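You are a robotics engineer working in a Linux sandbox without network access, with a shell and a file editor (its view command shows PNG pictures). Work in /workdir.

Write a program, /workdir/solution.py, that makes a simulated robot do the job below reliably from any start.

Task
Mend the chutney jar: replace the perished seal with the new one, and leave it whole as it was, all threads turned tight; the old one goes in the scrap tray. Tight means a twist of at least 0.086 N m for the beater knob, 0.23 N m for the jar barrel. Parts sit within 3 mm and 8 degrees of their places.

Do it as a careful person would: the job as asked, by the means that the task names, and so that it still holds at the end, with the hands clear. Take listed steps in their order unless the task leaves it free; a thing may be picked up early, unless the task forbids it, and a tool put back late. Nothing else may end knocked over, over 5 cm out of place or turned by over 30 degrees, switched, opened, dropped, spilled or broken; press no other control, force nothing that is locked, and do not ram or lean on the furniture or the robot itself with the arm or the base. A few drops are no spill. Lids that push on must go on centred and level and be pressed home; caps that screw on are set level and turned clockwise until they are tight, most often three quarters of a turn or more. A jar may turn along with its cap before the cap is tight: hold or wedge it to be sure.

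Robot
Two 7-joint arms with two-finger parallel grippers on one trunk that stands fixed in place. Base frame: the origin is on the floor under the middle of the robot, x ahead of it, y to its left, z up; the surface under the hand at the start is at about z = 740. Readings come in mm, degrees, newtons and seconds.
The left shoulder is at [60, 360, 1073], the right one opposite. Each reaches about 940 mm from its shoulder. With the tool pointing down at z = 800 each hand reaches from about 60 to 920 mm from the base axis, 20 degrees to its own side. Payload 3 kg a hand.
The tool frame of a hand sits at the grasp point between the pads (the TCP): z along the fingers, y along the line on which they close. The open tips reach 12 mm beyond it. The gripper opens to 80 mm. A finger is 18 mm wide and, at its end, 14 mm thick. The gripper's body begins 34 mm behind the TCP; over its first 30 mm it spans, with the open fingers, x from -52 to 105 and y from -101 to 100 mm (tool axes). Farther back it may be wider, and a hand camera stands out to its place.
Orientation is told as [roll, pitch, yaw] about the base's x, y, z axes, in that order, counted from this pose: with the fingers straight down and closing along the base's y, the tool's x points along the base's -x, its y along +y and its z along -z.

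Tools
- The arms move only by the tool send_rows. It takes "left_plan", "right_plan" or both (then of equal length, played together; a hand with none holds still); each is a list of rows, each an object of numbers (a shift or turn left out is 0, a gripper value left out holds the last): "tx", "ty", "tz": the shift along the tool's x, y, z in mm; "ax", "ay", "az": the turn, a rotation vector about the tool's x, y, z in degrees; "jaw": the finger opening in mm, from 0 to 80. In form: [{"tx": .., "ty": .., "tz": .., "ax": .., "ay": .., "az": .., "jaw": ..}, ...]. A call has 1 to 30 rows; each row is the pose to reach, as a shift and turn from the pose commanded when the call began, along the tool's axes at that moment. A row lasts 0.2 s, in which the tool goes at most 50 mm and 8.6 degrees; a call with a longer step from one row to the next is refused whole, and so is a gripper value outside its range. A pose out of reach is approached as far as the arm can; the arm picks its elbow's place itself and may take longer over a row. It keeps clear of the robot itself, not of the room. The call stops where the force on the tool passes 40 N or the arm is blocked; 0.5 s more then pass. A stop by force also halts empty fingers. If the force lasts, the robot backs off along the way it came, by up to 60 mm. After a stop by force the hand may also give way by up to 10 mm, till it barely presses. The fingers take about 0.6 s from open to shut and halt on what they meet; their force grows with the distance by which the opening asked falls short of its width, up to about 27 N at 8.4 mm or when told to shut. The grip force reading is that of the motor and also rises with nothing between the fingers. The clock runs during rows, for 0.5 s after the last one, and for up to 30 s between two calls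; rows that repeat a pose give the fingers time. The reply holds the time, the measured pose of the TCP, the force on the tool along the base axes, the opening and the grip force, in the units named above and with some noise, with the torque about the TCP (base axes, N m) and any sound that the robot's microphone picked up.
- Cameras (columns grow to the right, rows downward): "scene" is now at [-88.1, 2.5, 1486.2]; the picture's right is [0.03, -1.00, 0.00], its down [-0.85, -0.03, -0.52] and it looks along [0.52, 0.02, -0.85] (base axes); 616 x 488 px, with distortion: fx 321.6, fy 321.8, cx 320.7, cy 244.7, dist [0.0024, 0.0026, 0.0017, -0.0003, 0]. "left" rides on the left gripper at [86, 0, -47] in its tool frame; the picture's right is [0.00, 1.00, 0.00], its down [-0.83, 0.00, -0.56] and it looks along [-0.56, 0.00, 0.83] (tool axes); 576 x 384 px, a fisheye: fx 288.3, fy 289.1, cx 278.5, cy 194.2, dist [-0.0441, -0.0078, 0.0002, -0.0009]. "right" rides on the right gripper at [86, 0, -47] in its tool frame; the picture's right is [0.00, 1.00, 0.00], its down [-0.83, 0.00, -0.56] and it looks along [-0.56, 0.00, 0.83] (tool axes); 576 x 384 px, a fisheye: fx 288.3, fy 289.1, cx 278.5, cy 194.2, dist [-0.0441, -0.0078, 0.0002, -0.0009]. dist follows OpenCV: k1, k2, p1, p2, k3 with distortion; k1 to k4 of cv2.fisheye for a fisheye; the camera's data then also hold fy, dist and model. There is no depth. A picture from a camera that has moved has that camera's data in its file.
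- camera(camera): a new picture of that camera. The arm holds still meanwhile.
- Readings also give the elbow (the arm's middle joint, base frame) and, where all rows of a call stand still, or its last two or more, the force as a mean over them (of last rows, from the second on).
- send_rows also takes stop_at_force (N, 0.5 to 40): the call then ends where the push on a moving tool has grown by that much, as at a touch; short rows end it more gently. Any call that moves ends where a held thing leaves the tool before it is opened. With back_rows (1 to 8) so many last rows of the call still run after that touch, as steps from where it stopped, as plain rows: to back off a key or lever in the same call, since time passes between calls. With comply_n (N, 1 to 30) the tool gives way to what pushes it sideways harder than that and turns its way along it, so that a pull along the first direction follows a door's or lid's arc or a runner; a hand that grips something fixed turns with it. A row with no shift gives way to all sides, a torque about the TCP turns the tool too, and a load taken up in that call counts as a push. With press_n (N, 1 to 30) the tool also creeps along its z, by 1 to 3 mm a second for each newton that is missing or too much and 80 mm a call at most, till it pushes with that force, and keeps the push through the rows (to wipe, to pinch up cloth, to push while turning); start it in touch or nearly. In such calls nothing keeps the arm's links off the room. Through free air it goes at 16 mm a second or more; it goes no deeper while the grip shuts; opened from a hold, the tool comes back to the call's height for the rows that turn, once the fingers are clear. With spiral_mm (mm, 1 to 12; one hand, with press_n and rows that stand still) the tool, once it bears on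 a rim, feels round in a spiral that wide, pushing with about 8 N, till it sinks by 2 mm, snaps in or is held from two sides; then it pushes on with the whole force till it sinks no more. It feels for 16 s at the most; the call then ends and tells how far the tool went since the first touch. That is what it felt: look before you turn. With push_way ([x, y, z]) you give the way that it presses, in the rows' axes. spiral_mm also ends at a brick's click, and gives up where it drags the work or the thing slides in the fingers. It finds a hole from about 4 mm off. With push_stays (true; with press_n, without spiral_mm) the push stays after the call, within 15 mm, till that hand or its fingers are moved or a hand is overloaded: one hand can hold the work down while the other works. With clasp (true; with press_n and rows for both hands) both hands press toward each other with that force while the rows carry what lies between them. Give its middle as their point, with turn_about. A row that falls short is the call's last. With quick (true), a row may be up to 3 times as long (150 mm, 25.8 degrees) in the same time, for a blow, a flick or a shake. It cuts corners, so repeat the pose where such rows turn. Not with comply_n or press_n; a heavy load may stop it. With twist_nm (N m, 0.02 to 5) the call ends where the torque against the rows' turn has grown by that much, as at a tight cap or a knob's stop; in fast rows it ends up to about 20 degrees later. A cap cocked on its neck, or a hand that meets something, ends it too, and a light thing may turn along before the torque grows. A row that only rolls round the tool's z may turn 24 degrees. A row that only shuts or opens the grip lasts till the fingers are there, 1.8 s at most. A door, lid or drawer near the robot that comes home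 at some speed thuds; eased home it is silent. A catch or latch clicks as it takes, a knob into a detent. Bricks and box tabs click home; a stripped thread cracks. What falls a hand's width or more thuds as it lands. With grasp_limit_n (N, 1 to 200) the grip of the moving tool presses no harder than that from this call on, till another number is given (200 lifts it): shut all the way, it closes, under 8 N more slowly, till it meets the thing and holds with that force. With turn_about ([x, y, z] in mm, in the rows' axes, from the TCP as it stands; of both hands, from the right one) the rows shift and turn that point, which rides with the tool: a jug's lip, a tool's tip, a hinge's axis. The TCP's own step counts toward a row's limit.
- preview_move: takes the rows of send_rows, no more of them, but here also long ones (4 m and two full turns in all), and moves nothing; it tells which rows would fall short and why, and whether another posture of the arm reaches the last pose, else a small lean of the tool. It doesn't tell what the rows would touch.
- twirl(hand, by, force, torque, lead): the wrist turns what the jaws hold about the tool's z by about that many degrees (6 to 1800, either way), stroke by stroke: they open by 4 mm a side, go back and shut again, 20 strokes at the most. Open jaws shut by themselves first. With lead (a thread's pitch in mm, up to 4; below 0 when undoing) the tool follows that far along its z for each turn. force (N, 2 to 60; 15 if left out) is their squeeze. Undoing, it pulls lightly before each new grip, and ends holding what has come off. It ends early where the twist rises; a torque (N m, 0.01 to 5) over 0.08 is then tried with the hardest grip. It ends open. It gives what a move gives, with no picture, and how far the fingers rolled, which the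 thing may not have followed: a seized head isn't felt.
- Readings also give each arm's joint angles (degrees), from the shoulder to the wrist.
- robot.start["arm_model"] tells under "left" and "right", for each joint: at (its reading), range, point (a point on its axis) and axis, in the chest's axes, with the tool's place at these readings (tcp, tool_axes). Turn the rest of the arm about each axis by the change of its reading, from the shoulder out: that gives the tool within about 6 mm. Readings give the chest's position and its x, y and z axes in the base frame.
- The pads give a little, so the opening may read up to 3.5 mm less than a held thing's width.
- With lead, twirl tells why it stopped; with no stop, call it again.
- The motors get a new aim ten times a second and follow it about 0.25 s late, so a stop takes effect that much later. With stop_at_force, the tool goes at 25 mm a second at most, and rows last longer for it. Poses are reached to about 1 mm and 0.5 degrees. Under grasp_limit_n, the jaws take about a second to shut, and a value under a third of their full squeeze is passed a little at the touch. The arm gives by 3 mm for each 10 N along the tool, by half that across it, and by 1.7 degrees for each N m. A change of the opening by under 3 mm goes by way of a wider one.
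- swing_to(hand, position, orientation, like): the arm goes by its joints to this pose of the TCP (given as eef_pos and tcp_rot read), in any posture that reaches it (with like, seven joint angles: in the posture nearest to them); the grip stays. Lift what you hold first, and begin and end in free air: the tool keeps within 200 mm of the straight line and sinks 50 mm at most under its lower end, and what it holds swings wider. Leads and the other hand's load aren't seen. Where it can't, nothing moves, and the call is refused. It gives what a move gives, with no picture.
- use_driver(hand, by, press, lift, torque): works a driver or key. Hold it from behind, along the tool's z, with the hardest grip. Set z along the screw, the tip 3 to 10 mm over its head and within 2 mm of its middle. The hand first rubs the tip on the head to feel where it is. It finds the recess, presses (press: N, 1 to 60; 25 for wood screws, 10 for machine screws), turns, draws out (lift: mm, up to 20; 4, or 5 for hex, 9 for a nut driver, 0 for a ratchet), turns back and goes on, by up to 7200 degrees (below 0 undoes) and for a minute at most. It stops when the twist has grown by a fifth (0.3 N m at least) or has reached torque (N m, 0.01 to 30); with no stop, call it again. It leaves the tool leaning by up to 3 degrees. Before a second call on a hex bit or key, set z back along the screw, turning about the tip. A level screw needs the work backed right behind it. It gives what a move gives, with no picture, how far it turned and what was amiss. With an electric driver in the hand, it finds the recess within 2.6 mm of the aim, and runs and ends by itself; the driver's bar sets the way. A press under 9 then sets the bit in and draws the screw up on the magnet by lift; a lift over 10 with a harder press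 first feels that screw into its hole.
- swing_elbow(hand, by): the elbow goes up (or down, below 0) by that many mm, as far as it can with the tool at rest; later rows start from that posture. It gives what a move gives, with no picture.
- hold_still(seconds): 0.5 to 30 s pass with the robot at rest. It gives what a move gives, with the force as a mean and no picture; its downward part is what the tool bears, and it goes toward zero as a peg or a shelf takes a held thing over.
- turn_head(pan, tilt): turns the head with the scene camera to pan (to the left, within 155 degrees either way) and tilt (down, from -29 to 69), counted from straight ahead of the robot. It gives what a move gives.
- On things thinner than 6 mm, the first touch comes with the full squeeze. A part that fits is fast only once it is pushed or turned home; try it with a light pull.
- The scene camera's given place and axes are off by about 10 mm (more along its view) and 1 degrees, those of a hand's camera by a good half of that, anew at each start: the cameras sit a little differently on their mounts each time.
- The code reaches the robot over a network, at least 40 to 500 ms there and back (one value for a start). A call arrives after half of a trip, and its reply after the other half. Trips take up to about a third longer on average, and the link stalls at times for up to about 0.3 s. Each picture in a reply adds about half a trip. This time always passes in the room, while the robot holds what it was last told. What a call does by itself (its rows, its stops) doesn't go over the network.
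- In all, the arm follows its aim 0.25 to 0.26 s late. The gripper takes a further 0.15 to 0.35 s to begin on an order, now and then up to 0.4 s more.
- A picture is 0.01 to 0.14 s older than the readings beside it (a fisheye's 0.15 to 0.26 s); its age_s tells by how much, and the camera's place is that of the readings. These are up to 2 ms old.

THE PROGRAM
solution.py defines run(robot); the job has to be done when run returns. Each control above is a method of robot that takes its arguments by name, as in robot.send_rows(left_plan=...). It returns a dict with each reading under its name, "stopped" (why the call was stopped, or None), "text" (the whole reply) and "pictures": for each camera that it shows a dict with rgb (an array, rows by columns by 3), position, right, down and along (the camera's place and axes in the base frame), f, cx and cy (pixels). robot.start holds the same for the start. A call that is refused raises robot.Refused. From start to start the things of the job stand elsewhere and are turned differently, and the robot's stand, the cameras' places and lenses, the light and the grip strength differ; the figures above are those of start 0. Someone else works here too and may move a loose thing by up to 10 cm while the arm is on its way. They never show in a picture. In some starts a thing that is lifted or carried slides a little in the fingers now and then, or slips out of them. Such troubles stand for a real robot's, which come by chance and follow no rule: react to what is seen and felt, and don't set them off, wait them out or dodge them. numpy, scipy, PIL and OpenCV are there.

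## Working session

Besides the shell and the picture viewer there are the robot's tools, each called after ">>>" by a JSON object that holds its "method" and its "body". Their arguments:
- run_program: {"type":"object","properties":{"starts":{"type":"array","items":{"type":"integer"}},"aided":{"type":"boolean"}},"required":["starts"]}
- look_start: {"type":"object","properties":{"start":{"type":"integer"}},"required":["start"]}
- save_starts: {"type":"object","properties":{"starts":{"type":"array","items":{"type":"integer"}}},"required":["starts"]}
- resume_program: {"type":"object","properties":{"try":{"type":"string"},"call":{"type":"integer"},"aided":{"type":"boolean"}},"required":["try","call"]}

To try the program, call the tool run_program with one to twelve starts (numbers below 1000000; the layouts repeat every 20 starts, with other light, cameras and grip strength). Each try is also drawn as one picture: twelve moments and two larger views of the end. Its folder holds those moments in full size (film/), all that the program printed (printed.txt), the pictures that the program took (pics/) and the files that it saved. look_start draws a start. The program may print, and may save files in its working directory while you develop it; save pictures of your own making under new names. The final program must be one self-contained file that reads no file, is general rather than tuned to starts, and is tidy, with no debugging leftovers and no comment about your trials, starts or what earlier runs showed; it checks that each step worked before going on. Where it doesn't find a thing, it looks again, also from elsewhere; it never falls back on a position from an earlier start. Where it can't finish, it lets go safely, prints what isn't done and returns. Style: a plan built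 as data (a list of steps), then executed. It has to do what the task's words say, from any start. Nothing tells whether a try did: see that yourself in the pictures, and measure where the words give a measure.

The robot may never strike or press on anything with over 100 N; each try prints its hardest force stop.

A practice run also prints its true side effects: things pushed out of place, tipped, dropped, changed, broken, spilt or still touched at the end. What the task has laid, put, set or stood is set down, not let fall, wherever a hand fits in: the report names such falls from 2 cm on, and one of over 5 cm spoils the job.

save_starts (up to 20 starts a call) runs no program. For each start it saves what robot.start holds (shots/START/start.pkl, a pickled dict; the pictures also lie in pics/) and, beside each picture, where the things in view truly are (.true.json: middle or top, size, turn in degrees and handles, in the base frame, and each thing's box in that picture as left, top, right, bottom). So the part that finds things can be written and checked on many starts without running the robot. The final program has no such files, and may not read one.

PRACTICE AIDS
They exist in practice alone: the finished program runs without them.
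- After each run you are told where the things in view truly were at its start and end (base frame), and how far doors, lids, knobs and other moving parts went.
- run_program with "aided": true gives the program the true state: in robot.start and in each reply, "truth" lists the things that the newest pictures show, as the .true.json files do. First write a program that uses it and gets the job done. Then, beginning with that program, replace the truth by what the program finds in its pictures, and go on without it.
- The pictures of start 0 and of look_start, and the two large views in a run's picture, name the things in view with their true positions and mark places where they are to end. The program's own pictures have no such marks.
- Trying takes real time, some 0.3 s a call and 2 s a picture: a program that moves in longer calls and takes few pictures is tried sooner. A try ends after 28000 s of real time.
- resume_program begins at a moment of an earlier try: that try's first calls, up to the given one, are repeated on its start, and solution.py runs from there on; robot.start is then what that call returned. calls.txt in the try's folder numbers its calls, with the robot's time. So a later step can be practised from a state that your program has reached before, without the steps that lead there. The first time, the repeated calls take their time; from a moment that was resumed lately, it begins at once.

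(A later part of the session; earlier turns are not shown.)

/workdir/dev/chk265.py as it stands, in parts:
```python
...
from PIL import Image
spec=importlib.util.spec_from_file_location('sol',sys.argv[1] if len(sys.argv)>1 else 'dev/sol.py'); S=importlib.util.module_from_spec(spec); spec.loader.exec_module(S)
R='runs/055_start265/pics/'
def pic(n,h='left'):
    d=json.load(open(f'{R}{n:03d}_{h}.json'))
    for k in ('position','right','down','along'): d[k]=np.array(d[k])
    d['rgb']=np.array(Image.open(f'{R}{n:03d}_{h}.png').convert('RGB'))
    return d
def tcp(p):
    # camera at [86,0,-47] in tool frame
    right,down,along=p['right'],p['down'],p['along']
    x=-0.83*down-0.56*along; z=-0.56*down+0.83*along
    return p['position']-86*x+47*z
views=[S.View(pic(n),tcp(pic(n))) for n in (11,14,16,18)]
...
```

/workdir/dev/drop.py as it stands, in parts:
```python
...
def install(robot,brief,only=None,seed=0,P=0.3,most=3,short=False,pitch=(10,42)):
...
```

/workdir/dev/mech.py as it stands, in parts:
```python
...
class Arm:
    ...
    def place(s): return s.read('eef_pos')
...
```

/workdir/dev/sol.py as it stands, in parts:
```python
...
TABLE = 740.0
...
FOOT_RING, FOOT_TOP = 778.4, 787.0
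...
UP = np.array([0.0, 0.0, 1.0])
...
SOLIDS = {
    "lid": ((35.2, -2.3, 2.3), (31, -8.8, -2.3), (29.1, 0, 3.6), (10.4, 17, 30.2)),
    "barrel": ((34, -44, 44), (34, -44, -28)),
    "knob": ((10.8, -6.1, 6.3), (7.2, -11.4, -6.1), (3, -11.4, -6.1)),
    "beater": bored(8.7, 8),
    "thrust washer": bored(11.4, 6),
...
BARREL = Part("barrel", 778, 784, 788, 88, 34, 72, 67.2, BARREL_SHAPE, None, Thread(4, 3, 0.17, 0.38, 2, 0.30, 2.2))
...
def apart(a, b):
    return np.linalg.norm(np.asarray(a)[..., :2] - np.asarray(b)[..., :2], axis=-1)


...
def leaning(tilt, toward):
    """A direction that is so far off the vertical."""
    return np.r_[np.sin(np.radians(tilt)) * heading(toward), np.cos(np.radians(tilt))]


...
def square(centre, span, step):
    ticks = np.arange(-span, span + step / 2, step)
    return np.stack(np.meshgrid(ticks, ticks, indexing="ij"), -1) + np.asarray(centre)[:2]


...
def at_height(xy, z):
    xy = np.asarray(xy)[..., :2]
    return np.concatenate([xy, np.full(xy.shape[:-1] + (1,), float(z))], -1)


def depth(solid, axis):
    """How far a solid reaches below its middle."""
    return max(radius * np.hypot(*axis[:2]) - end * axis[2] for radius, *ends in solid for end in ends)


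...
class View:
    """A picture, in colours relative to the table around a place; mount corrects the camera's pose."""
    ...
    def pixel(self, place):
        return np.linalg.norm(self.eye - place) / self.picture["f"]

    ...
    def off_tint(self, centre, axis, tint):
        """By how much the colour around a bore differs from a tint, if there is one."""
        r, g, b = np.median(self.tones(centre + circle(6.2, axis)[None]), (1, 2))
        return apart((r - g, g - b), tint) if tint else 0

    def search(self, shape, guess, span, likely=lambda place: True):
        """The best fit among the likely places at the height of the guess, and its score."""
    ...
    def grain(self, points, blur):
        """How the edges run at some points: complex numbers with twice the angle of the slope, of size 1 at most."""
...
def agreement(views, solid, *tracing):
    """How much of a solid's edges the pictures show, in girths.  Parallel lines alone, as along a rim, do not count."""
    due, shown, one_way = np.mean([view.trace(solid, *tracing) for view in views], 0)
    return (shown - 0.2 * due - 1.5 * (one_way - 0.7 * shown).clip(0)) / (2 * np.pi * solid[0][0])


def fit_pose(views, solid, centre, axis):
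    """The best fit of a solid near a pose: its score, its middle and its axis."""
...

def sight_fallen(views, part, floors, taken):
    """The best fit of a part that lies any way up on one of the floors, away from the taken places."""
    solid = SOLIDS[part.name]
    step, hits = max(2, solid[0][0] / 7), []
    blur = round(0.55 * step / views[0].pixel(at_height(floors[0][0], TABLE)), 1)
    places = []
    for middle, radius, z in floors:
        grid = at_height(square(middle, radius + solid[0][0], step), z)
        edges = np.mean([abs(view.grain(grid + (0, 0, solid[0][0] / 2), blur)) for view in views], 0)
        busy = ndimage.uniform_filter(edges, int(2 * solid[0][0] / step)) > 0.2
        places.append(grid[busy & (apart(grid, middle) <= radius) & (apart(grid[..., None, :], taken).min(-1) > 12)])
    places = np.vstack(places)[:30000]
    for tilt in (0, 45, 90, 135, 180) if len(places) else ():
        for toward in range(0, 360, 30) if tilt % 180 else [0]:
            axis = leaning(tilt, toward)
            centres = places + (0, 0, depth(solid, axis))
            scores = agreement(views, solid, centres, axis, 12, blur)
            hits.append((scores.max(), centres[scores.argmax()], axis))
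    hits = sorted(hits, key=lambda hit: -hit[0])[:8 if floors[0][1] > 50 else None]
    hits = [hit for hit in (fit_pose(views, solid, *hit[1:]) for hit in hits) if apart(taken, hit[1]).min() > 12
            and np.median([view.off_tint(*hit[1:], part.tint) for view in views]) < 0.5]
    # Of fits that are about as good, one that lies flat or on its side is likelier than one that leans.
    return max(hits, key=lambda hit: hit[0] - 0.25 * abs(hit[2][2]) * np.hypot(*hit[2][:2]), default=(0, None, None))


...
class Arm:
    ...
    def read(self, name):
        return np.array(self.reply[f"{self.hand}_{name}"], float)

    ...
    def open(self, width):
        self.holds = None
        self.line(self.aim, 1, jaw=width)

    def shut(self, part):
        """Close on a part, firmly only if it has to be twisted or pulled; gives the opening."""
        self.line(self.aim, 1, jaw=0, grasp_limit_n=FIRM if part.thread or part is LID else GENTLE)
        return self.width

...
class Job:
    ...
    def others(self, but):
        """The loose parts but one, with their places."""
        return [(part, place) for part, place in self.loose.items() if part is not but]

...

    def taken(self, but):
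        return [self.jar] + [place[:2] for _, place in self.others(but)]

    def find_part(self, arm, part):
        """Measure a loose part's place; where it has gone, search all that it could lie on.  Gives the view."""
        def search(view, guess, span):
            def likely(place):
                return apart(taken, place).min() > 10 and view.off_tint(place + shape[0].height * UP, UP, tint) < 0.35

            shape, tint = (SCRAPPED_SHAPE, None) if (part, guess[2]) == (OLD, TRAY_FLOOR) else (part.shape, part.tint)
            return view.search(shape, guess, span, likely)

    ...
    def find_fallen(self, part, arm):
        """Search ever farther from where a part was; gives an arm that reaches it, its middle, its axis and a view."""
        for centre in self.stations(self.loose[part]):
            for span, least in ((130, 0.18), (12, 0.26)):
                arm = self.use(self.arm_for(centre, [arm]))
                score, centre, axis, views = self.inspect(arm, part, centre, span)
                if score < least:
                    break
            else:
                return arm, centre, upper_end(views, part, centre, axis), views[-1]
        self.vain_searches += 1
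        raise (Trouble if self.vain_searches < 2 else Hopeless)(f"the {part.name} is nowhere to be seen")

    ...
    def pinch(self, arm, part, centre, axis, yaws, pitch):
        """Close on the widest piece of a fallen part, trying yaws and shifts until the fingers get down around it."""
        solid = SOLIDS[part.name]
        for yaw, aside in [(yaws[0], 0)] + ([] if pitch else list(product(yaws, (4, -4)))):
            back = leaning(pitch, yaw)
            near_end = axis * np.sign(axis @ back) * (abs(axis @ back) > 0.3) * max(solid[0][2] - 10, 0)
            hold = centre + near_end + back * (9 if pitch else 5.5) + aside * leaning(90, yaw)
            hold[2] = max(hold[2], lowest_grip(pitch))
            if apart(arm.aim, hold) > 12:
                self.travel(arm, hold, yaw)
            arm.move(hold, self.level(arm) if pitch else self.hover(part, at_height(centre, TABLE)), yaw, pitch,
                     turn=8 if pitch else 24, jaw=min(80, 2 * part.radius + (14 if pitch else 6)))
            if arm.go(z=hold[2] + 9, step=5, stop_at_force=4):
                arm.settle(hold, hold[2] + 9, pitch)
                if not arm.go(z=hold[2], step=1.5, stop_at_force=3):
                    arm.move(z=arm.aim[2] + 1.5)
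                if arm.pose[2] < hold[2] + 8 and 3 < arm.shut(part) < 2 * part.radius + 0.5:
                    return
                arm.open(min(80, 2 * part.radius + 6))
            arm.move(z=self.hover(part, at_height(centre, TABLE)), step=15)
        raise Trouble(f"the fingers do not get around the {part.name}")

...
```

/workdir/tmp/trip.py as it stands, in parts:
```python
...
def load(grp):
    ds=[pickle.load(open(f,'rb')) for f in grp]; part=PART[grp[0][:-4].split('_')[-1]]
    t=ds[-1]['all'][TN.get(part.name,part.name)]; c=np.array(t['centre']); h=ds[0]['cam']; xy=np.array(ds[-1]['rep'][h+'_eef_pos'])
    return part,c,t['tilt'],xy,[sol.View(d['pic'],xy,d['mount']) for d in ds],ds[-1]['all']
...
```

View /workdir/dev/m265b.png

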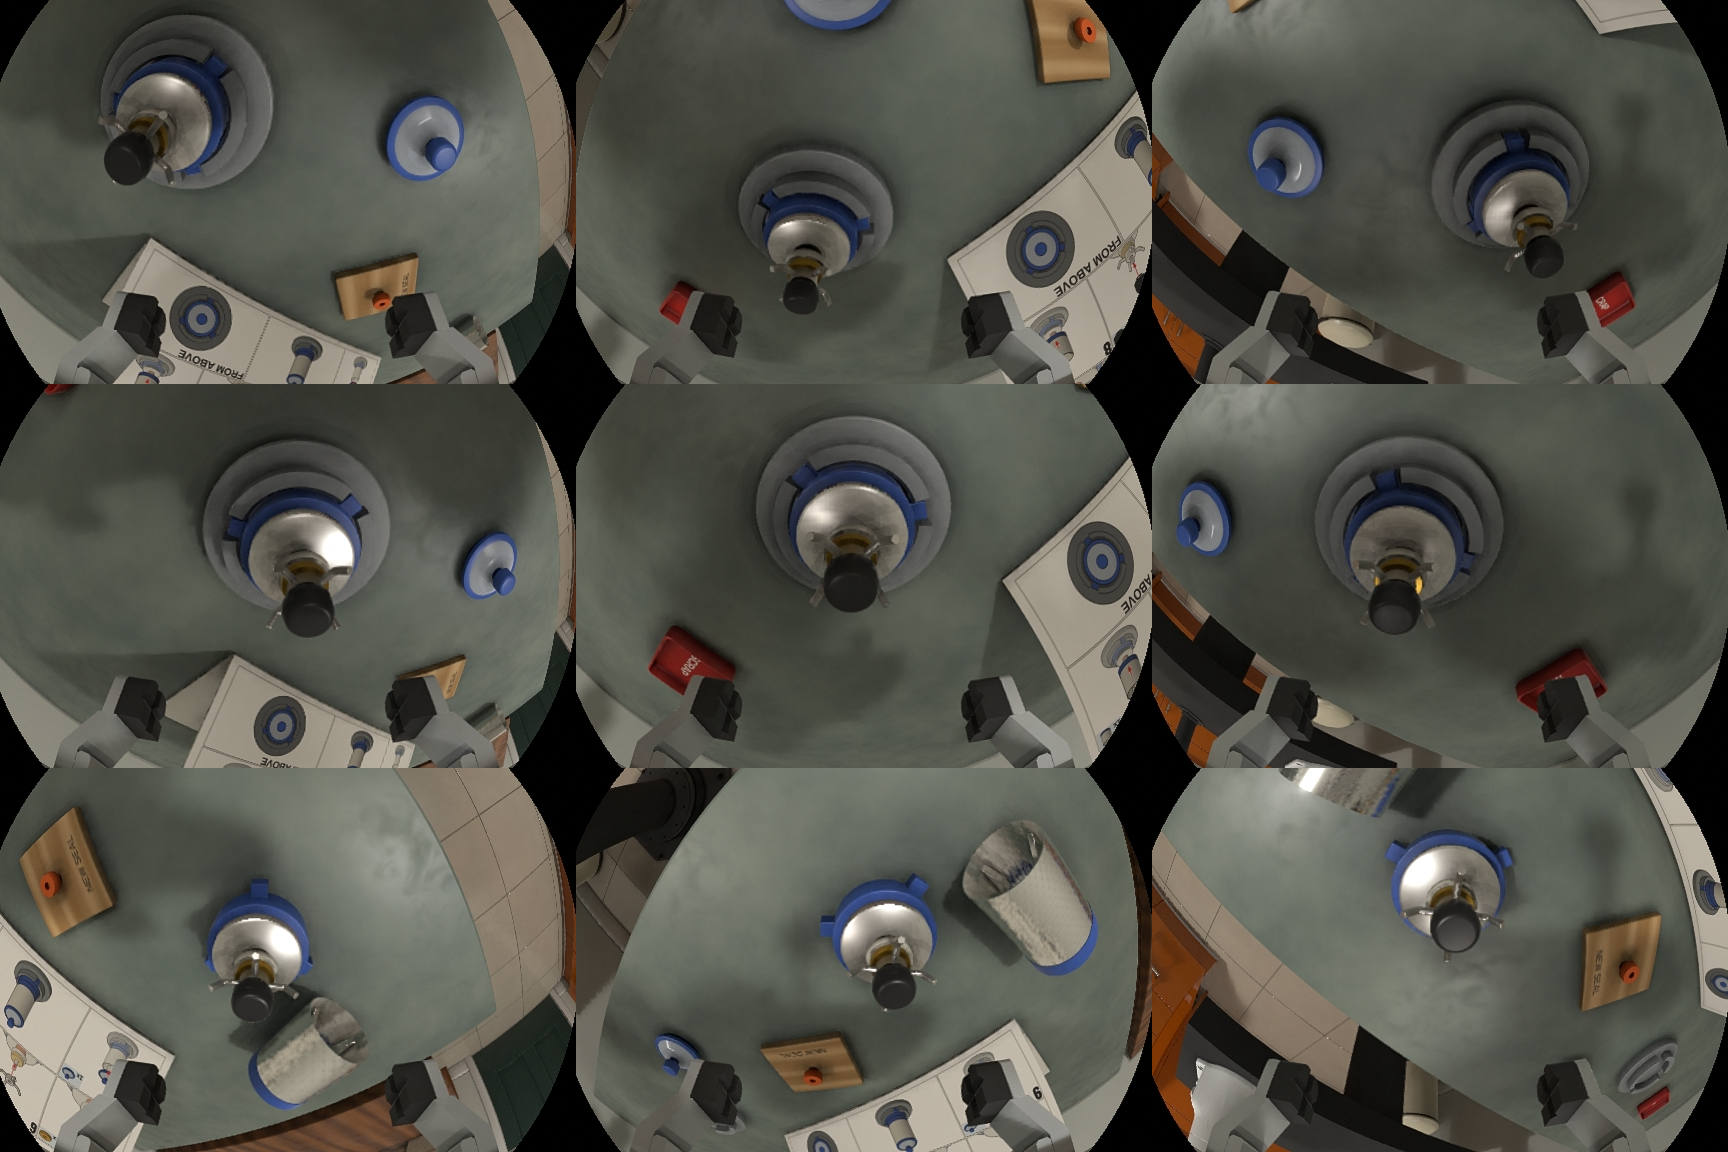

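```bash
cd /workdir; for d in $(grep -l "barrel slipped" runs/*/printed.txt | xargs -n1 dirname); do [ -f $d/log.txt ] && { echo "== $d"; grep -h "INSPECT" $d/log.txt | grep -i barrel | cut -c1-170 | head -8; }; done 2>/dev/null | head -90; sed -n 1,200p dev/drop.py | grep -n "INSPECT" 
```

```text
== runs/025_start0
== runs/025_start4
== runs/025_start7
== runs/025_start8
== runs/026_start12
== runs/026_start13
== runs/026_start14
== runs/026_start17
== runs/026_start19
== runs/026_start2
== runs/026_start5
== runs/029_start0
== runs/029_start3
== runs/029_start6
== runs/029_start9
== runs/039_start147
   INSPECT barrel 130 score 0.51 [526. 441. 784.] tilt 179 to -89 true [525. 441. 784.] 0
   INSPECT barrel 12 score 0.77 [525. 441. 785.] tilt 179 to 139 true [525. 441. 784.] 0
== runs/040_start162
== runs/042_start205
   INSPECT barrel 130 score 0.46 [ 478. -443.  774.] tilt 89 to -103 true [ 480. -445.  774.] 90
   INSPECT barrel 12 score 0.53 [ 479. -443.  775.] tilt 88 to -103 true [ 480. -445.  774.] 90
   INSPECT barrel 130 score 0.69 [465. -72. 775.] tilt 89 to -164 true [465. -73. 774.] 90
   INSPECT barrel 12 score 0.66 [465. -73. 775.] tilt 89 to -164 true [465. -73. 774.] 90
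   INSPECT barrel 130 score 0.52 [586. 494. 776.] tilt 90 to -166 true [586. 493. 774.] 90
   INSPECT barrel 12 score 0.54 [586. 494. 775.] tilt 90 to -165 true [586. 493. 774.] 90
   INSPECT barrel 130 score 0.68 [594. 498. 785.] tilt 179 to 147 true [595. 498. 784.] 0
   INSPECT barrel 12 score 0.61 [594. 498. 785.] tilt 1 to -51 true [595. 498. 784.] 0
15:        robot.say('   INSPECT',part.name,span,'score %.2f'%r[0],*([r[1].round(),'tilt %.0f'%np.degrees(np.arccos(r[2][2])),'to %.0f'%sol.bearing(r[2])] if r[1] is not None else []),'true',c,t)
```

```bash
cd /workdir; python3 - <<'E'
s=open('dev/sol.py').read()
old=s[s.index('def sight_fallen('):s.index('    # Of fits that are about as good')]
new='''def attitudes(part):
    """The directions in which a part's axis is first sought; the long barrel needs them closer together."""
    tilts, step = ((45, 75, 90, 105, 135), 10) if part is BARREL else ((45, 90, 135), 30)
    return [UP, -UP] + [leaning(tilt, toward) for tilt in tilts for toward in range(0, 360, step)]


def sight_fallen(views, part, floors, taken):
    """The best fit of a part that lies any way up on one of the floors, away from the middles of other things."""
    def vacant(middles):
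        offsets = middles[..., None, :] - taken
        return ((apart(offsets, (0, 0)) > 12) & (np.linalg.norm(offsets, axis=-1) > 1.2 * solid[0][0])).all(-1)

    solid = SOLIDS[part.name]
    step, hits = max(2, solid[0][0] / 7), []
    blur = round(0.55 * step / views[0].pixel(at_height(floors[0][0], TABLE)), 1)
    places = []
    for middle, radius, z in floors:
        grid = at_height(square(middle, radius + solid[0][0], step), z)
        edges = np.mean([abs(view.grain(grid + (0, 0, solid[0][0] / 2), blur)) for view in views], 0)
        busy = ndimage.uniform_filter(edges, int(2 * solid[0][0] / step)) > 0.2
        places.append(grid[busy & (apart(grid, middle) <= radius)])
    places = np.vstack(places)[:30000]
    for axis in attitudes(part):
        centres = places + (0, 0, depth(solid, axis))
        if len(centres := centres[vacant(centres)]):
            scores = agreement(views, solid, centres, axis, 12, blur)
            hits.append((scores.max(), centres[scores.argmax()], axis))
    hits = sorted(hits, key=lambda hit: -hit[0])[:8 if floors[0][1] > 50 else 40]
    hits = [hit for hit in (fit_pose(views, solid, *hit[1:]) for hit in hits)
            if vacant(hit[1]) and np.median([view.off_tint(*hit[1:], part.tint) for view in views]) < 0.5]
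'''
s=s.replace(old,new)
old='''    def taken(self, but):
        return [self.jar] + [place[:2] for _, place in self.others(but)]
'''
new='''    def taken(self, but):
        """The middles of the jar's foot and of the loose parts but one."""
        return [at_height(self.jar, FOOT_RING)] + [place + part.height / 2 * UP for part, place in self.others(but)]
'''
assert old in s; s=s.replace(old,new)
old='''        solid = SOLIDS[part.name]
        for yaw, aside in'''
new='''        solid, thinnest = SOLIDS[part.name], BARREL.width - 7 if part is BARREL else 3
        for yaw, aside in'''
assert old in s; s=s.replace(old,new)
old='and 3 < arm.shut(part) < 2 * part.radius + 0.5:'
assert old in s; s=s.replace(old,'and thinnest < arm.shut(part) < 2 * part.radius + 0.5:')
open('dev/sol.py','w').write(s)
E
awk 'length>120' dev/sol.py; grep -n "self.loose\[.*\] *=\|self.loose\[part\], view" dev/sol.py
cat > dev/chk265d.py <<'E'
exec(open('dev/chk265.py').read().split("views=[S.View")[0])
from multiprocessing import Pool
mount=np.load('dev/mount265.npy')
jar=np.array([641.3,-42.1]); lid=np.array([515.,91.,759.5])
def floors(around,span):
    ledges=[(jar,65,S.HOLDER_PLATE),(jar,35,S.FOOT_TOP)]
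    return [(around,span,S.TABLE)]+[l for l in ledges if S.apart(l[0],around)<span+l[1]]
import glob,re
ns=sorted(int(re.search(r'(\d+)_left',f)[1]) for f in glob.glob(R+'*_left.png'))
ns=[n for n in ns if n>170]
def one(i):
    vs=[S.View(pic(n),tcp(pic(n)),mount) for n in ns[i:i+3]]
    xy=tcp(pic(ns[i]))[:2]
    out=[]
    for span in (130,12):
        t=time.time()
        sc,c,a=S.sight_fallen(vs,S.BARREL,floors(xy,span),[S.at_height(jar,S.FOOT_RING),lid])
        out.append((round(float(sc),3),None if c is None else c.round(0).tolist(),None if a is None else a.round(2).tolist(),round(time.time()-t,1)))
    return ns[i],tcp(pic(ns[i])).round(0),*out
with Pool(4) as p:
    for r in p.imap(one,range(0,54,3)): print(*r,flush=True)
E
nproc; OMP_NUM_THREADS=1 timeout 550 python3 dev/chk265d.py
```

```text
880:        self.loose[part], view = self.find(arm, part.name, spot, self.loose[part],
927:        self.loose[part] = at_height(arm.pose, place[2])
1105:        self.loose[NEW] = at_height(self.board, SPARE_SEAT)
1173:        require(self.loose[part][2] == TRAY_FLOOR, f"the {part.name} is not in the tray")
1223:                self.loose[self.astray] = at_height(place, TABLE)
1243:        return part is OLD and part in self.loose and self.loose[part][2] == TRAY_FLOOR and self.setbacks > 2
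1312:            self.loose[part] = at_height(centre, floor)
1383:        self.loose[part] = at_height(arm.pose, TABLE)
2
178 [465. 243. 892.] (0.601, [463.0, 252.0, 775.0], [-0.97, -0.25, -0.0], 37.9) (0.601, [463.0, 252.0, 775.0], [-0.97, -0.25, -0.0], 17.9)
188 [464. 252. 885.] (0.607, [464.0, 252.0, 775.0], [-0.97, -0.24, -0.0], 50.2) (0.608, [464.0, 252.0, 775.0], [-0.97, -0.24, -0.0], 18.3)
210 [590. 492. 890.] (0.581, [589.0, 492.0, 775.0], [-0.97, -0.25, -0.01], 33.5) (0.58, [589.0, 492.0, 775.0], [-0.97, -0.25, -0.0], 18.1)
219 [729. 496. 890.] (0.127, [660.0, 509.0, 776.0], [0.97, 0.23, 0.02], 26.7) (0.0, None, None, 0.0)
229 [637. 360. 890.] (0.056, [749.0, 394.0, 773.0], [0.12, -0.99, -0.01], 32.8) (0.0, None, None, 0.0)
239 [450. 496. 891.] (-0.173, [571.0, 489.0, 775.0], [-0.97, -0.22, -0.01], 24.4) (0.0, None, None, 0.0)
249 [497. 364. 890.] (-0.08, [577.0, 469.0, 785.0], [-0.7, -0.68, 0.23], 18.0) (0.0, None, None, 0.0)
258 [357. 389. 891.] (-0.03, [333.0, 386.0, 795.0], [-0.38, 0.48, 0.79], 40.6) (-0.32, [367.0, 384.0, 785.0], [0.09, 0.01, 1.0], 17.7)
268 [568. 236. 892.] (0.051, [623.0, 239.0, 775.0], [-0.41, -0.91, 0.05], 25.3) (-0.28, [565.0, 240.0, 774.0], [-0.94, 0.33, 0.01], 16.8)
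277 [428. 241. 890.] (0.156, [510.0, 126.0, 794.0], [-0.18, 0.59, 0.79], 28.4) (0.0, None, None, 0.0)
287 [680. 148. 892.] (0.281, [811.0, 102.0, 780.0], [0.98, -0.01, -0.17], 53.9) (0.0, None, None, 0.0)
297 [500. 113. 892.] (-0.036, [392.0, 46.0, 776.0], [0.43, -0.9, 0.01], 26.5) (0.104, [511.0, 108.0, 797.0], [-0.19, 0.34, 0.92], 18.8)
306 [349. 125. 891.] (0.135, [482.0, 91.0, 796.0], [-0.69, -0.05, 0.72], 50.2) (-0.223, [350.0, 121.0, 799.0], [-0.1, 0.72, -0.69], 18.0)
316 [612.  24. 891.] (0.026, [622.0, -19.0, 807.0], [-0.4, 0.54, 0.74], 44.3) (0.026, [622.0, -19.0, 807.0], [-0.4, 0.54, 0.74], 28.0)
326 [652. -52. 884.] (0.014, [639.0, -19.0, 814.0], [-0.19, 0.66, 0.73], 42.5) (0.014, [639.0, -19.0, 814.0], [-0.19, 0.66, 0.73], 30.5)
370 [528. 379. 891.] (0.47, [588.0, 492.0, 774.0], [0.97, 0.24, 0.01], 31.6) (0.054, [542.0, 377.0, 789.0], [-0.16, -0.11, 0.98], 19.1)
380 [588. 492. 883.] (0.559, [588.0, 492.0, 775.0], [-0.97, -0.24, -0.0], 28.5) (0.559, [588.0, 492.0, 775.0], [-0.97, -0.24, -0.0], 8.0)
390 [388. 375. 891.] (-0.046, [516.0, 373.0, 794.0], [-0.63, -0.33, 0.7], 23.0) (-0.284, [395.0, 381.0, 784.0], [-0.01, -0.01, 1.0], 8.0)
```

```bash
cd /workdir; python3 - <<'E'
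s=open('dev/sol.py').read()
old="for span, least in ((130, 0.18), (12, 0.26)):"
assert old in s
s=s.replace(old,"for span, least in ((130, 0.18), (12, 0.36 if part is BARREL else 0.26)):")
open('dev/sol.py','w').write(s)
E
cp dev/sol.py dev/sol_v11.py; cat dev/launcher_stub.py; cat dev/drop.py
```

```text
import sys
sys.path.insert(0,'/workdir/dev')
from launch import run
# harness only: lets a carried part fall from a leaning hand, somewhere near its way
import sol, time, numpy as np
T0=time.time()
TN={'lid':'chutney jar lid','barrel':'jar barrel','knob':'beater knob','beater':'wire beater'}
def watch(robot,brief):
    J=sol.Job; insp=J.inspect; su=J.set_upright; st=dict(seq=[])
    def truth(part):
        t=robot.truth[TN.get(part.name,part.name)]; return np.array(t['centre']),t['tilt']
    def inspect(job,arm,part,xy,span):
        if time.time()-T0>2400: raise SystemError('time')
        robot.tag=('far_' if span>50 else 'near_')+part.name.split()[0]
        r=insp(job,arm,part,xy,span)
        try: c,t=truth(part)
        except KeyError: c,t=None,'?'
        robot.say('   INSPECT',part.name,span,'score %.2f'%r[0],*([r[1].round(),'tilt %.0f'%np.degrees(np.arccos(r[2][2])),'to %.0f'%sol.bearing(r[2])] if r[1] is not None else []),'true',c,t)
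        st['seq'].append('.' if span>50 else str(t))
        return r
    def set_upright(job,part):
        st['seq']=[]
        try: return su(job,part)
        except sol.Trouble as e:
            if 'nowhere' in str(e): raise SystemError(str(e))
            raise
        finally: brief.append(' ['+''.join(st['seq'])[-24:]+']')
    J.inspect=inspect; J.set_upright=set_upright
def install(robot,brief,only=None,seed=0,P=0.3,most=3,short=False,pitch=(10,42)):
    rng=np.random.default_rng(int(abs(robot.start['right_eef_pos'][0])*10+abs(robot.start['left_ft_force'][0])*1e5)+seed)
    J=sol.Job; st=dict(done=[]); watch(robot,brief); set_down=J.set_down; offer=J.offer
    def maybe(job,arm,a,b):
        part=arm.holds
        if job.setbacks or part in st['done'] or len(st['done'])>=most or only and part.name not in only or rng.random()>P: return
        st['done'].append(part)
        edge=sol.MAP[~sol.ndimage.binary_fill_holes(sol.gap(job.table)<40)|job.leaflet]
        near=[(job.jar,50,95),(job.jar,50,95),(job.tray,30,75),(job.jar,100,200)]+[(job.loose[sol.LID],25,55)]*(sol.LID in job.loose)
        for _ in range(80):
            m,r0,r1=near[rng.integers(len(near))]; xy=m[:2]+rng.uniform(r0,r1)*sol.heading(rng.uniform(0,360))
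            if 380<arm.span(xy)<700 and sol.apart(edge,xy).min()>170 and sol.apart(job.loose.get(sol.BARREL,(0,0)),xy)>(0 if part is sol.BARREL else 110): break
        else: return
        yaw=sol.bearing(xy-arm.shoulder)+rng.uniform(-15,15)
        job.travel(arm,xy,yaw); z=arm.aim[2]
        arm.go(z=z+8); arm.go(yaw=yaw,pitch=rng.uniform(*pitch),turn=8)
        arm.holds=None; arm.open(min(80,arm.width+12)); arm.go(yaw=yaw,turn=8); arm.go(z=z,jaw=0)
        robot.tag='slip'; arm.look(); t=robot.truth.get(TN.get(part.name,part.name))
        robot.say('   TOPPLED',part.name,'from',xy.round(),'jar',job.jar.round(),'->',t['centre'],t['tilt'])
        if t['centre'][2]<700: brief.append(' floor'); raise SystemError('floor')
        arm.lost=(part,arm.aim.copy()); raise sol.Trouble('DROP '+part.name[:3])
    def sd(job,arm,place): maybe(job,arm,arm.aim,place); return set_down(job,arm,place)
    def of(job,arm,part): maybe(job,arm,job.jar+(arm.shoulder-job.jar)*0.25,job.jar); return offer(job,arm,part)
    J.set_down=sd; J.offer=of
    if short: sol.PLAN[short:]=[]
```

```bash
cd /workdir; cat > dev/opts.py <<'E'
import drop
drop.install(robot,brief,only=['barrel'],P=1,most=1,short=4)
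E
cp dev/launcher_stub.py solution.py
```

```text
(no output)
```

>>> {"method": "run_program", "body": {"starts": [301,304,305,308,310,313,316,318], "aided": true}}

```text
start 301: the program ran to its end; ended at 577 s after 251 calls; force stops 0; side effects: none; picture: runs/056_start301/film.png
truly, at the start (base frame, mm): jar holder middle [600.0, 134.0, 754.0], turned -50.0 degrees; jar foot middle [596.0, 131.0, 790.0], turned -50.0 degrees; new seal middle [540.0, 417.0, 760.0], turned -92.0 degrees; jar barrel middle [600.0, 134.0, 822.0], turned -50.0 degrees; chutney jar lid middle [600.0, 134.0, 879.0], turned -50.0 degrees; scrap top [579.0, -172.0, 744.0], turned -126.0 degrees; spares board middle [540.0, 417.0, 751.0], turned -92.0 degrees; scrap tray middle [579.0, -172.0, 751.0], turned -126.0 degrees
truly, at the end (base frame, mm): jar holder middle [600.0, 134.0, 754.0], turned -50.0 degrees; jar foot middle [596.0, 131.0, 790.0], turned -49.0 degrees; new seal middle [540.0, 417.0, 760.0], turned -92.0 degrees; nylon washer middle [600.0, 135.0, 800.0], turned -49.0 degrees; thrust washer middle [600.0, 135.0, 806.0], turned -49.0 degrees; wire beater middle [600.0, 135.0, 815.0], turned -49.0 degrees; beater knob middle [600.0, 135.0, 826.0], turned -49.0 degrees; jar barrel middle [587.0, 608.0, 784.0], turned 146.0 degrees; chutney jar lid middle [651.0, -29.0, 759.0], turned -175.0 degrees; perished seal middle [600.0, 135.0, 792.0], turned -49.0 degrees; scrap top [579.0, -172.0, 744.0], turned -126.0 degrees; spares board middle [540.0, 417.0, 751.0], turned -92.0 degrees; chutney jar leaflet middle [830.0, 354.0, 873.0], turned -92.0 degrees; scrap tray middle [579.0, -172.0, 751.0], turned -126.0 degrees
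DROP bar|[....90.90.90.0]|The jar is mended. ; real min 12

start 304: the program ran to its end; ended at 172 s after 106 calls; force stops 0; side effects: cj barrel on the floor; picture: runs/056_start304/film.png
truly, at the start (base frame, mm): jar holder middle [726.0, -48.0, 754.0], turned -56.0 degrees; jar foot middle [722.0, -51.0, 790.0], turned -56.0 degrees; new seal middle [711.0, 297.0, 760.0], turned -91.0 degrees; jar barrel middle [726.0, -48.0, 822.0], turned -56.0 degrees; chutney jar lid middle [726.0, -48.0, 879.0], turned -56.0 degrees; scrap top [721.0, -268.0, 744.0], turned -118.0 degrees; spares board middle [711.0, 297.0, 751.0], turned -91.0 degrees; scrap tray middle [721.0, -268.0, 751.0], turned -118.0 degrees; chutney jar leaflet middle [971.0, 205.0, 873.0], turned -79.0 degrees
truly, at the end (base frame, mm): jar holder middle [726.0, -48.0, 754.0], turned -55.0 degrees; jar foot middle [720.0, -50.0, 790.0], turned -55.0 degrees; new seal middle [711.0, 297.0, 760.0], turned -91.0 degrees; nylon washer middle [724.0, -48.0, 800.0], turned -55.0 degrees; thrust washer middle [724.0, -48.0, 806.0], turned -55.0 degrees; wire beater middle [724.0, -48.0, 815.0], turned -55.0 degrees; beater knob middle [724.0, -48.0, 826.0], turned -55.0 degrees; jar barrel middle [729.0, 311.0, 34.0], turned 15.0 degrees; chutney jar lid middle [603.0, 57.0, 759.0], turned -172.0 degrees; perished seal middle [724.0, -48.0, 792.0], turned -55.0 degrees; scrap top [721.0, -268.0, 744.0], turned -118.0 degrees; scrap tray middle [721.0, -268.0, 751.0], turned -118.0 degrees; spares board middle [711.0, 297.0, 751.0], turned -91.0 degrees; chutney jar leaflet middle [971.0, 205.0, 873.0], turned -79.0 degrees
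floor|ABORT floor ; real min 3

start 305: the program ran to its end; ended at 429 s after 218 calls; force stops 0; side effects: none; picture: runs/056_start305/film.png
truly, at the start (base frame, mm): jar holder middle [641.0, -42.0, 754.0], turned -89.0 degrees; jar foot middle [636.0, -42.0, 790.0], turned -89.0 degrees; new seal middle [638.0, 229.0, 760.0], turned -114.0 degrees; jar barrel middle [641.0, -42.0, 822.0], turned -89.0 degrees; chutney jar lid middle [641.0, -42.0, 879.0], turned -89.0 degrees; scrap top [648.0, -307.0, 744.0], turned -87.0 degrees; chutney jar leaflet middle [840.0, 234.0, 873.0], turned -85.0 degrees; spares board middle [638.0, 229.0, 751.0], turned -114.0 degrees; scrap tray middle [648.0, -307.0, 751.0], turned -87.0 degrees
truly, at the end (base frame, mm): jar holder middle [641.0, -42.0, 754.0], turned -89.0 degrees; jar foot middle [636.0, -41.0, 790.0], turned -88.0 degrees; new seal middle [638.0, 229.0, 760.0], turned -114.0 degrees; nylon washer middle [641.0, -41.0, 800.0], turned -88.0 degrees; thrust washer middle [641.0, -41.0, 806.0], turned -88.0 degrees; wire beater middle [641.0, -41.0, 815.0], turned -88.0 degrees; beater knob middle [641.0, -41.0, 826.0], turned -88.0 degrees; jar barrel middle [486.0, -300.0, 784.0], turned 126.0 degrees; chutney jar lid middle [516.0, 80.0, 759.0], turned 158.0 degrees; perished seal middle [641.0, -41.0, 792.0], turned -88.0 degrees; scrap top [648.0, -307.0, 744.0], turned -87.0 degrees; scrap tray middle [648.0, -307.0, 751.0], turned -87.0 degrees
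DROP bar|[.13]|the barrel is nowhere to be seen|[.13.0]|The jar is mended. ; real min 9

start 308: the program ran to its end; ended at 615 s after 257 calls; force stops 0; side effects: none; picture: runs/056_start308/film.png
truly, at the start (base frame, mm): jar holder middle [550.0, 73.0, 754.0], turned -109.0 degrees; jar foot middle [545.0, 75.0, 790.0], turned -109.0 degrees; new seal middle [570.0, 257.0, 760.0], turned -104.0 degrees; jar barrel middle [550.0, 73.0, 822.0], turned -109.0 degrees; chutney jar lid middle [550.0, 73.0, 879.0], turned -109.0 degrees; scrap top [608.0, -317.0, 744.0], turned -72.0 degrees; spares board middle [570.0, 257.0, 751.0], turned -104.0 degrees; scrap tray middle [608.0, -317.0, 751.0], turned -72.0 degrees; chutney jar leaflet middle [779.0, 262.0, 873.0], turned -81.0 degrees
truly, at the end (base frame, mm): jar holder middle [550.0, 73.0, 754.0], turned -109.0 degrees; jar foot middle [546.0, 76.0, 790.0], turned -109.0 degrees; new seal middle [570.0, 257.0, 760.0], turned -104.0 degrees; nylon washer middle [551.0, 74.0, 800.0], turned -109.0 degrees; thrust washer middle [551.0, 74.0, 806.0], turned -109.0 degrees; wire beater middle [551.0, 74.0, 815.0], turned -109.0 degrees; beater knob middle [551.0, 74.0, 826.0], turned -109.0 degrees; jar barrel middle [528.0, 517.0, 784.0], turned 140.0 degrees; chutney jar lid middle [464.0, -69.0, 759.0], turned 133.0 degrees; perished seal middle [551.0, 74.0, 792.0], turned -109.0 degrees; scrap top [608.0, -317.0, 744.0], turned -72.0 degrees; spares board middle [570.0, 257.0, 751.0], turned -104.0 degrees; chutney jar leaflet middle [779.0, 262.0, 873.0], turned -81.0 degrees; scrap tray middle [608.0, -317.0, 751.0], turned -72.0 degrees
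DROP bar|[.75.90.90.90.0]|The jar is mended. ; real min 12

start 310: the program ran to its end; ended at 471 s after 222 calls; force stops 0; side effects: cj scrap was pushed out of place; picture: runs/056_start310/film.png
truly, at the start (base frame, mm): jar holder middle [612.0, 9.0, 754.0], turned -116.0 degrees; jar foot middle [608.0, 11.0, 790.0], turned -116.0 degrees; new seal middle [634.0, 332.0, 760.0], turned -87.0 degrees; jar barrel middle [612.0, 9.0, 822.0], turned -116.0 degrees; chutney jar lid middle [612.0, 9.0, 879.0], turned -116.0 degrees; scrap top [697.0, -212.0, 744.0], turned -111.0 degrees; scrap tray middle [697.0, -212.0, 751.0], turned -111.0 degrees; spares board middle [634.0, 332.0, 751.0], turned -87.0 degrees
truly, at the end (base frame, mm): jar holder middle [612.0, 9.0, 754.0], turned -116.0 degrees; jar foot middle [609.0, 11.0, 790.0], turned -116.0 degrees; new seal middle [634.0, 332.0, 760.0], turned -87.0 degrees; nylon washer middle [613.0, 9.0, 800.0], turned -116.0 degrees; thrust washer middle [613.0, 9.0, 806.0], turned -116.0 degrees; wire beater middle [613.0, 9.0, 815.0], turned -116.0 degrees; beater knob middle [613.0, 9.0, 826.0], turned -116.0 degrees; jar barrel middle [537.0, 517.0, 784.0], turned -111.0 degrees; chutney jar lid middle [543.0, -144.0, 759.0], turned 129.0 degrees; perished seal middle [613.0, 9.0, 792.0], turned -116.0 degrees; scrap top [696.0, -287.0, 744.0], turned -108.0 degrees; spares board middle [634.0, 332.0, 751.0], turned -87.0 degrees; scrap tray middle [696.0, -287.0, 751.0], turned -108.0 degrees
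DROP bar|[.90.90.90.0]|The jar is mended. ; real min 10

start 313: the program ran to its end; ended at 455 s after 222 calls; force stops 0; side effects: none; picture: runs/056_start313/film.png
truly, at the start (base frame, mm): jar holder middle [412.0, 97.0, 754.0], turned -132.0 degrees; jar foot middle [408.0, 100.0, 790.0], turned -132.0 degrees; new seal middle [523.0, 405.0, 760.0], turned -103.0 degrees; jar barrel middle [412.0, 97.0, 822.0], turned -132.0 degrees; chutney jar lid middle [412.0, 97.0, 879.0], turned -132.0 degrees; scrap top [566.0, -132.0, 744.0], turned -92.0 degrees; spares board middle [523.0, 405.0, 751.0], turned -103.0 degrees; chutney jar leaflet middle [794.0, 309.0, 873.0], turned -95.0 degrees; scrap tray middle [566.0, -132.0, 751.0], turned -92.0 degrees
truly, at the end (base frame, mm): jar holder middle [412.0, 97.0, 754.0], turned -132.0 degrees; jar foot middle [407.0, 99.0, 790.0], turned -133.0 degrees; new seal middle [523.0, 405.0, 760.0], turned -103.0 degrees; nylon washer middle [411.0, 96.0, 800.0], turned -133.0 degrees; thrust washer middle [411.0, 96.0, 806.0], turned -133.0 degrees; wire beater middle [411.0, 96.0, 815.0], turned -133.0 degrees; beater knob middle [411.0, 96.0, 826.0], turned -133.0 degrees; jar barrel middle [500.0, 610.0, 784.0], turned 159.0 degrees; chutney jar lid middle [412.0, -80.0, 759.0], turned 116.0 degrees; perished seal middle [411.0, 96.0, 792.0], turned -133.0 degrees; scrap top [565.0, -132.0, 744.0], turned -92.0 degrees; spares board middle [523.0, 405.0, 751.0], turned -103.0 degrees; scrap tray middle [565.0, -132.0, 751.0], turned -92.0 degrees; chutney jar leaflet middle [794.0, 309.0, 873.0], turned -95.0 degrees
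DROP bar|[.90.90.90.0]|The jar is mended. ; real min 9

start 316: the program ran to its end; ended at 286 s after 141 calls; force stops 0; side effects: none; picture: runs/056_start316/film.png
truly, at the start (base frame, mm): jar holder middle [597.0, -3.0, 754.0], turned -108.0 degrees; jar foot middle [593.0, -2.0, 790.0], turned -108.0 degrees; new seal middle [544.0, 301.0, 760.0], turned -67.0 degrees; jar barrel middle [597.0, -3.0, 822.0], turned -108.0 degrees; chutney jar lid middle [597.0, -3.0, 879.0], turned -108.0 degrees; scrap top [570.0, -265.0, 744.0], turned -95.0 degrees; chutney jar leaflet middle [859.0, 238.0, 873.0], turned -72.0 degrees; scrap tray middle [570.0, -265.0, 751.0], turned -95.0 degrees; spares board middle [544.0, 301.0, 751.0], turned -67.0 degrees
truly, at the end (base frame, mm): jar holder middle [597.0, -3.0, 754.0], turned -108.0 degrees; jar foot middle [594.0, -2.0, 790.0], turned -107.0 degrees; new seal middle [544.0, 301.0, 760.0], turned -67.0 degrees; nylon washer middle [598.0, -3.0, 800.0], turned -107.0 degrees; wire beater middle [598.0, -3.0, 815.0], turned -107.0 degrees; beater knob middle [598.0, -3.0, 826.0], turned -107.0 degrees; jar barrel middle [731.0, -212.0, 784.0], turned 88.0 degrees; chutney jar lid middle [532.0, 140.0, 759.0], turned 168.0 degrees; scrap top [570.0, -265.0, 744.0], turned -95.0 degrees; scrap tray middle [570.0, -265.0, 751.0], turned -95.0 degrees
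DROP bar|[.0]|The jar is mended. ; real min 6

start 318: the program ran to its end; ended at 280 s after 149 calls; force stops 0; side effects: none; picture: runs/056_start318/film.png
truly, at the start (base frame, mm): jar holder middle [601.0, -31.0, 754.0], turned -119.0 degrees; jar foot middle [597.0, -29.0, 790.0], turned -119.0 degrees; new seal middle [701.0, 305.0, 760.0], turned -80.0 degrees; jar barrel middle [601.0, -31.0, 822.0], turned -119.0 degrees; chutney jar lid middle [601.0, -31.0, 879.0], turned -119.0 degrees; scrap top [642.0, -244.0, 744.0], turned -110.0 degrees; spares board middle [701.0, 305.0, 751.0], turned -80.0 degrees; scrap tray middle [642.0, -244.0, 751.0], turned -110.0 degrees
truly, at the end (base frame, mm): jar holder middle [601.0, -31.0, 754.0], turned -119.0 degrees; jar foot middle [595.0, -29.0, 790.0], turned -118.0 degrees; beater knob middle [600.0, -32.0, 826.0], turned -118.0 degrees; jar barrel middle [765.0, -356.0, 784.0], turned -2.0 degrees; chutney jar lid middle [552.0, 116.0, 759.0], turned 130.0 degrees; scrap top [660.0, -253.0, 744.0], turned -115.0 degrees; scrap tray middle [660.0, -253.0, 751.0], turned -115.0 degrees
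DROP bar|[.0]|The jar is mended. ; real min 6
```

```bash
cd /workdir; cp dev/sol.py solution.py; for s in 301 304 305 308 310 313 316 318; do echo == $s; grep -hE "INSPECT|TOPPLED|>>>  " runs/056_start$s/log.txt | cut -c1-120; done
```

```text
== 301
   TOPPLED barrel from [616.   2.] jar [600. 135.] -> [491.0, -59.0, 774.0] 90
>>>   DROP bar
   INSPECT barrel 130 score 0.02 [507. -52. 786.] tilt 5 to -28 true [491. -59. 774.] 90
   INSPECT barrel 130 score 0.05 [ 581. -166.  773.] tilt 90 to -126 true [491. -59. 774.] 90
   INSPECT barrel 130 score 0.09 [680. -32. 794.] tilt 33 to -7 true [491. -59. 774.] 90
   INSPECT barrel 130 score 0.53 [491. -59. 775.] tilt 91 to -155 true [491. -59. 774.] 90
   INSPECT barrel 12 score 0.50 [491. -58. 775.] tilt 90 to -155 true [491. -59. 774.] 90
   INSPECT barrel 130 score 0.55 [458. -16. 774.] tilt 90 to -156 true [458. -17. 774.] 90
   INSPECT barrel 12 score 0.58 [458. -16. 775.] tilt 89 to -156 true [458. -17. 774.] 90
   INSPECT barrel 130 score 0.53 [583. 609. 775.] tilt 90 to -154 true [583. 609. 774.] 90
   INSPECT barrel 12 score 0.56 [583. 609. 775.] tilt 90 to -154 true [583. 609. 774.] 90
   INSPECT barrel 130 score 0.64 [587. 608. 785.] tilt 1 to -38 true [587. 608. 784.] 0
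   INSPECT barrel 12 score 0.73 [587. 608. 785.] tilt 179 to 134 true [587. 608. 784.] 0
== 304
   TOPPLED barrel from [ 658. -108.] jar [724. -48.] -> [729.0, 311.0, 34.0] 90
== 305
   TOPPLED barrel from [582. -74.] jar [642. -41.] -> [557.0, -89.0, 791.0] 13
>>>   DROP bar
   INSPECT barrel 130 score 0.64 [557. -89. 791.] tilt 167 to 25 true [557. -89. 791.] 13
   INSPECT barrel 12 score 0.55 [558. -89. 790.] tilt 14 to -152 true [557. -89. 791.] 13
>>>   the barrel is nowhere to be seen
   INSPECT barrel 130 score 0.45 [555. -88. 790.] tilt 169 to 45 true [557. -89. 791.] 13
   INSPECT barrel 12 score 0.51 [558. -89. 790.] tilt 13 to -147 true [557. -89. 791.] 13
   INSPECT barrel 130 score 0.68 [ 487. -300.  784.] tilt 179 to -153 true [ 486. -300.  784.] 0
   INSPECT barrel 12 score 0.73 [ 486. -299.  785.] tilt 179 to 133 true [ 486. -300.  784.] 0
== 308
   TOPPLED barrel from [ 650. -304.] jar [551.  74.] -> [628.0, -336.0, 789.0] 75
>>>   DROP bar
   INSPECT barrel 130 score 0.50 [ 628. -335.  789.] tilt 75 to 11 true [ 628. -336.  789.] 75
   INSPECT barrel 12 score 0.49 [ 628. -336.  789.] tilt 75 to 11 true [ 628. -336.  789.] 75
   INSPECT barrel 130 score 0.65 [669. -69. 775.] tilt 90 to 18 true [670. -69. 774.] 90
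   INSPECT barrel 12 score 0.67 [669. -68. 775.] tilt 90 to 18 true [670. -69. 774.] 90
   INSPECT barrel 130 score 0.69 [670. -76. 775.] tilt 90 to 18 true [670. -77. 774.] 90
   INSPECT barrel 12 score 0.63 [669. -77. 775.] tilt 89 to 19 true [670. -77. 774.] 90
   INSPECT barrel 130 score 0.60 [535. 516. 775.] tilt 89 to 19 true [535. 516. 774.] 90
   INSPECT barrel 12 score 0.55 [535. 516. 775.] tilt 90 to 18 true [535. 516. 774.] 90
   INSPECT barrel 130 score 0.51 [528. 517. 785.] tilt 1 to -38 true [528. 517. 784.] 0
   INSPECT barrel 12 score 0.60 [528. 517. 785.] tilt 179 to 131 true [528. 517. 784.] 0
== 310
   TOPPLED barrel from [654. -34.] jar [613.   9.] -> [721.0, -192.0, 774.0] 90
>>>   DROP bar
   INSPECT barrel 130 score 0.59 [ 720. -191.  774.] tilt 89 to -1 true [ 721. -192.  774.] 90
   INSPECT barrel 12 score 0.74 [ 721. -192.  774.] tilt 89 to -2 true [ 721. -192.  774.] 90
   INSPECT barrel 130 score 0.58 [577. 187. 775.] tilt 90 to 18 true [577. 186. 774.] 90
   INSPECT barrel 12 score 0.48 [577. 187. 775.] tilt 90 to 18 true [577. 186. 774.] 90
   INSPECT barrel 130 score 0.53 [545. 523. 775.] tilt 91 to 18 true [546. 523. 774.] 90
   INSPECT barrel 12 score 0.57 [546. 523. 775.] tilt 91 to 18 true [546. 523. 774.] 90
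   INSPECT barrel 130 score 0.60 [537. 518. 785.] tilt 179 to 118 true [537. 517. 784.] 0
   INSPECT barrel 12 score 0.70 [537. 518. 784.] tilt 179 to 124 true [537. 517. 784.] 0
== 313
   TOPPLED barrel from [569. -73.] jar [411.  97.] -> [498.0, -32.0, 774.0] 90
>>>   DROP bar
   INSPECT barrel 130 score 0.68 [497. -32. 775.] tilt 90 to 142 true [498. -32. 774.] 90
   INSPECT barrel 12 score 0.71 [497. -32. 775.] tilt 90 to 142 true [498. -32. 774.] 90
   INSPECT barrel 130 score 0.54 [624.  19. 775.] tilt 90 to -151 true [624.  19. 774.] 90
   INSPECT barrel 12 score 0.54 [624.  19. 775.] tilt 89 to -151 true [624.  19. 774.] 90
   INSPECT barrel 130 score 0.50 [498. 604. 775.] tilt 90 to -151 true [498. 604. 774.] 90
   INSPECT barrel 12 score 0.52 [498. 603. 775.] tilt 90 to -150 true [498. 604. 774.] 90
   INSPECT barrel 130 score 0.78 [499. 610. 785.] tilt 179 to 140 true [500. 610. 784.] 0
   INSPECT barrel 12 score 0.63 [500. 610. 785.] tilt 1 to -64 true [500. 610. 784.] 0
== 316
   TOPPLED barrel from [603. -97.] jar [598.  -3.] -> [552.0, -111.0, 784.0] 0
>>>   DROP bar
   INSPECT barrel 130 score 0.79 [ 552. -110.  785.] tilt 179 to 82 true [ 552. -111.  784.] 0
   INSPECT barrel 12 score 0.83 [ 552. -111.  785.] tilt 179 to 158 true [ 552. -111.  784.] 0
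== 318
   TOPPLED barrel from [ 606. -196.] jar [600. -32.] -> [568.0, -193.0, 784.0] 0
>>>   DROP bar
   INSPECT barrel 130 score 0.77 [ 569. -194.  784.] tilt 178 to -19 true [ 568. -193.  784.] 0
   INSPECT barrel 12 score 0.72 [ 569. -192.  784.] tilt 178 to 38 true [ 568. -193.  784.] 0
```

```bash
cd /workdir; cmp solution.py dev/sol.py && echo restored; python3 dev/inside_s.py 055 260,465,-62 262,762,-71 264,726,-48 267,701,121; python3 -m pyflakes solution.py 2>/dev/null; cat dev/inside_s.py
```

```text
restored
import sys,glob,json,re,numpy as np,cv2
sys.path.insert(0,'/workdir/dev')
rows=[]
run=sys.argv[1]
for a in sys.argv[2:]:
    st,x,y=a.split(','); x=float(x); y=float(y)
    fs=sorted(glob.glob(f'runs/{run}_start{st}/pics/*.png')); fs=[f for f in fs if 'scene' not in f]
    tiles=[]
    for f in fs[::-1]:
        j=json.load(open(f[:-4]+'.json'))
        P=np.array(j['position']); R=np.array([j['right'],j['down'],j['along']])
        if np.hypot(P[0]-x,P[1]-y)>100: continue
        v=R@(np.array([x,y,805])-P); th=np.arccos(v[2]/np.linalg.norm(v)); d=v[:2]/np.linalg.norm(v[:2])
        u=np.array([j['cx'],j['cy']])+j['f']*th*d
        im=cv2.imread(f); h=int(j['f']*45/np.linalg.norm(v))
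        t=cv2.resize(cv2.getRectSubPix(im,(2*h,2*h),tuple(map(float,u))),(150,150),interpolation=cv2.INTER_CUBIC)
        cv2.putText(t,st+' '+f.split('/')[-1][:3],(2,14),0,0.5,(0,255,255),1); tiles.append(t)
        if len(tiles)==8: break
    rows.append(np.hstack(tiles[::-1]))
cv2.imwrite('dev/inside.png',np.vstack(rows))
```

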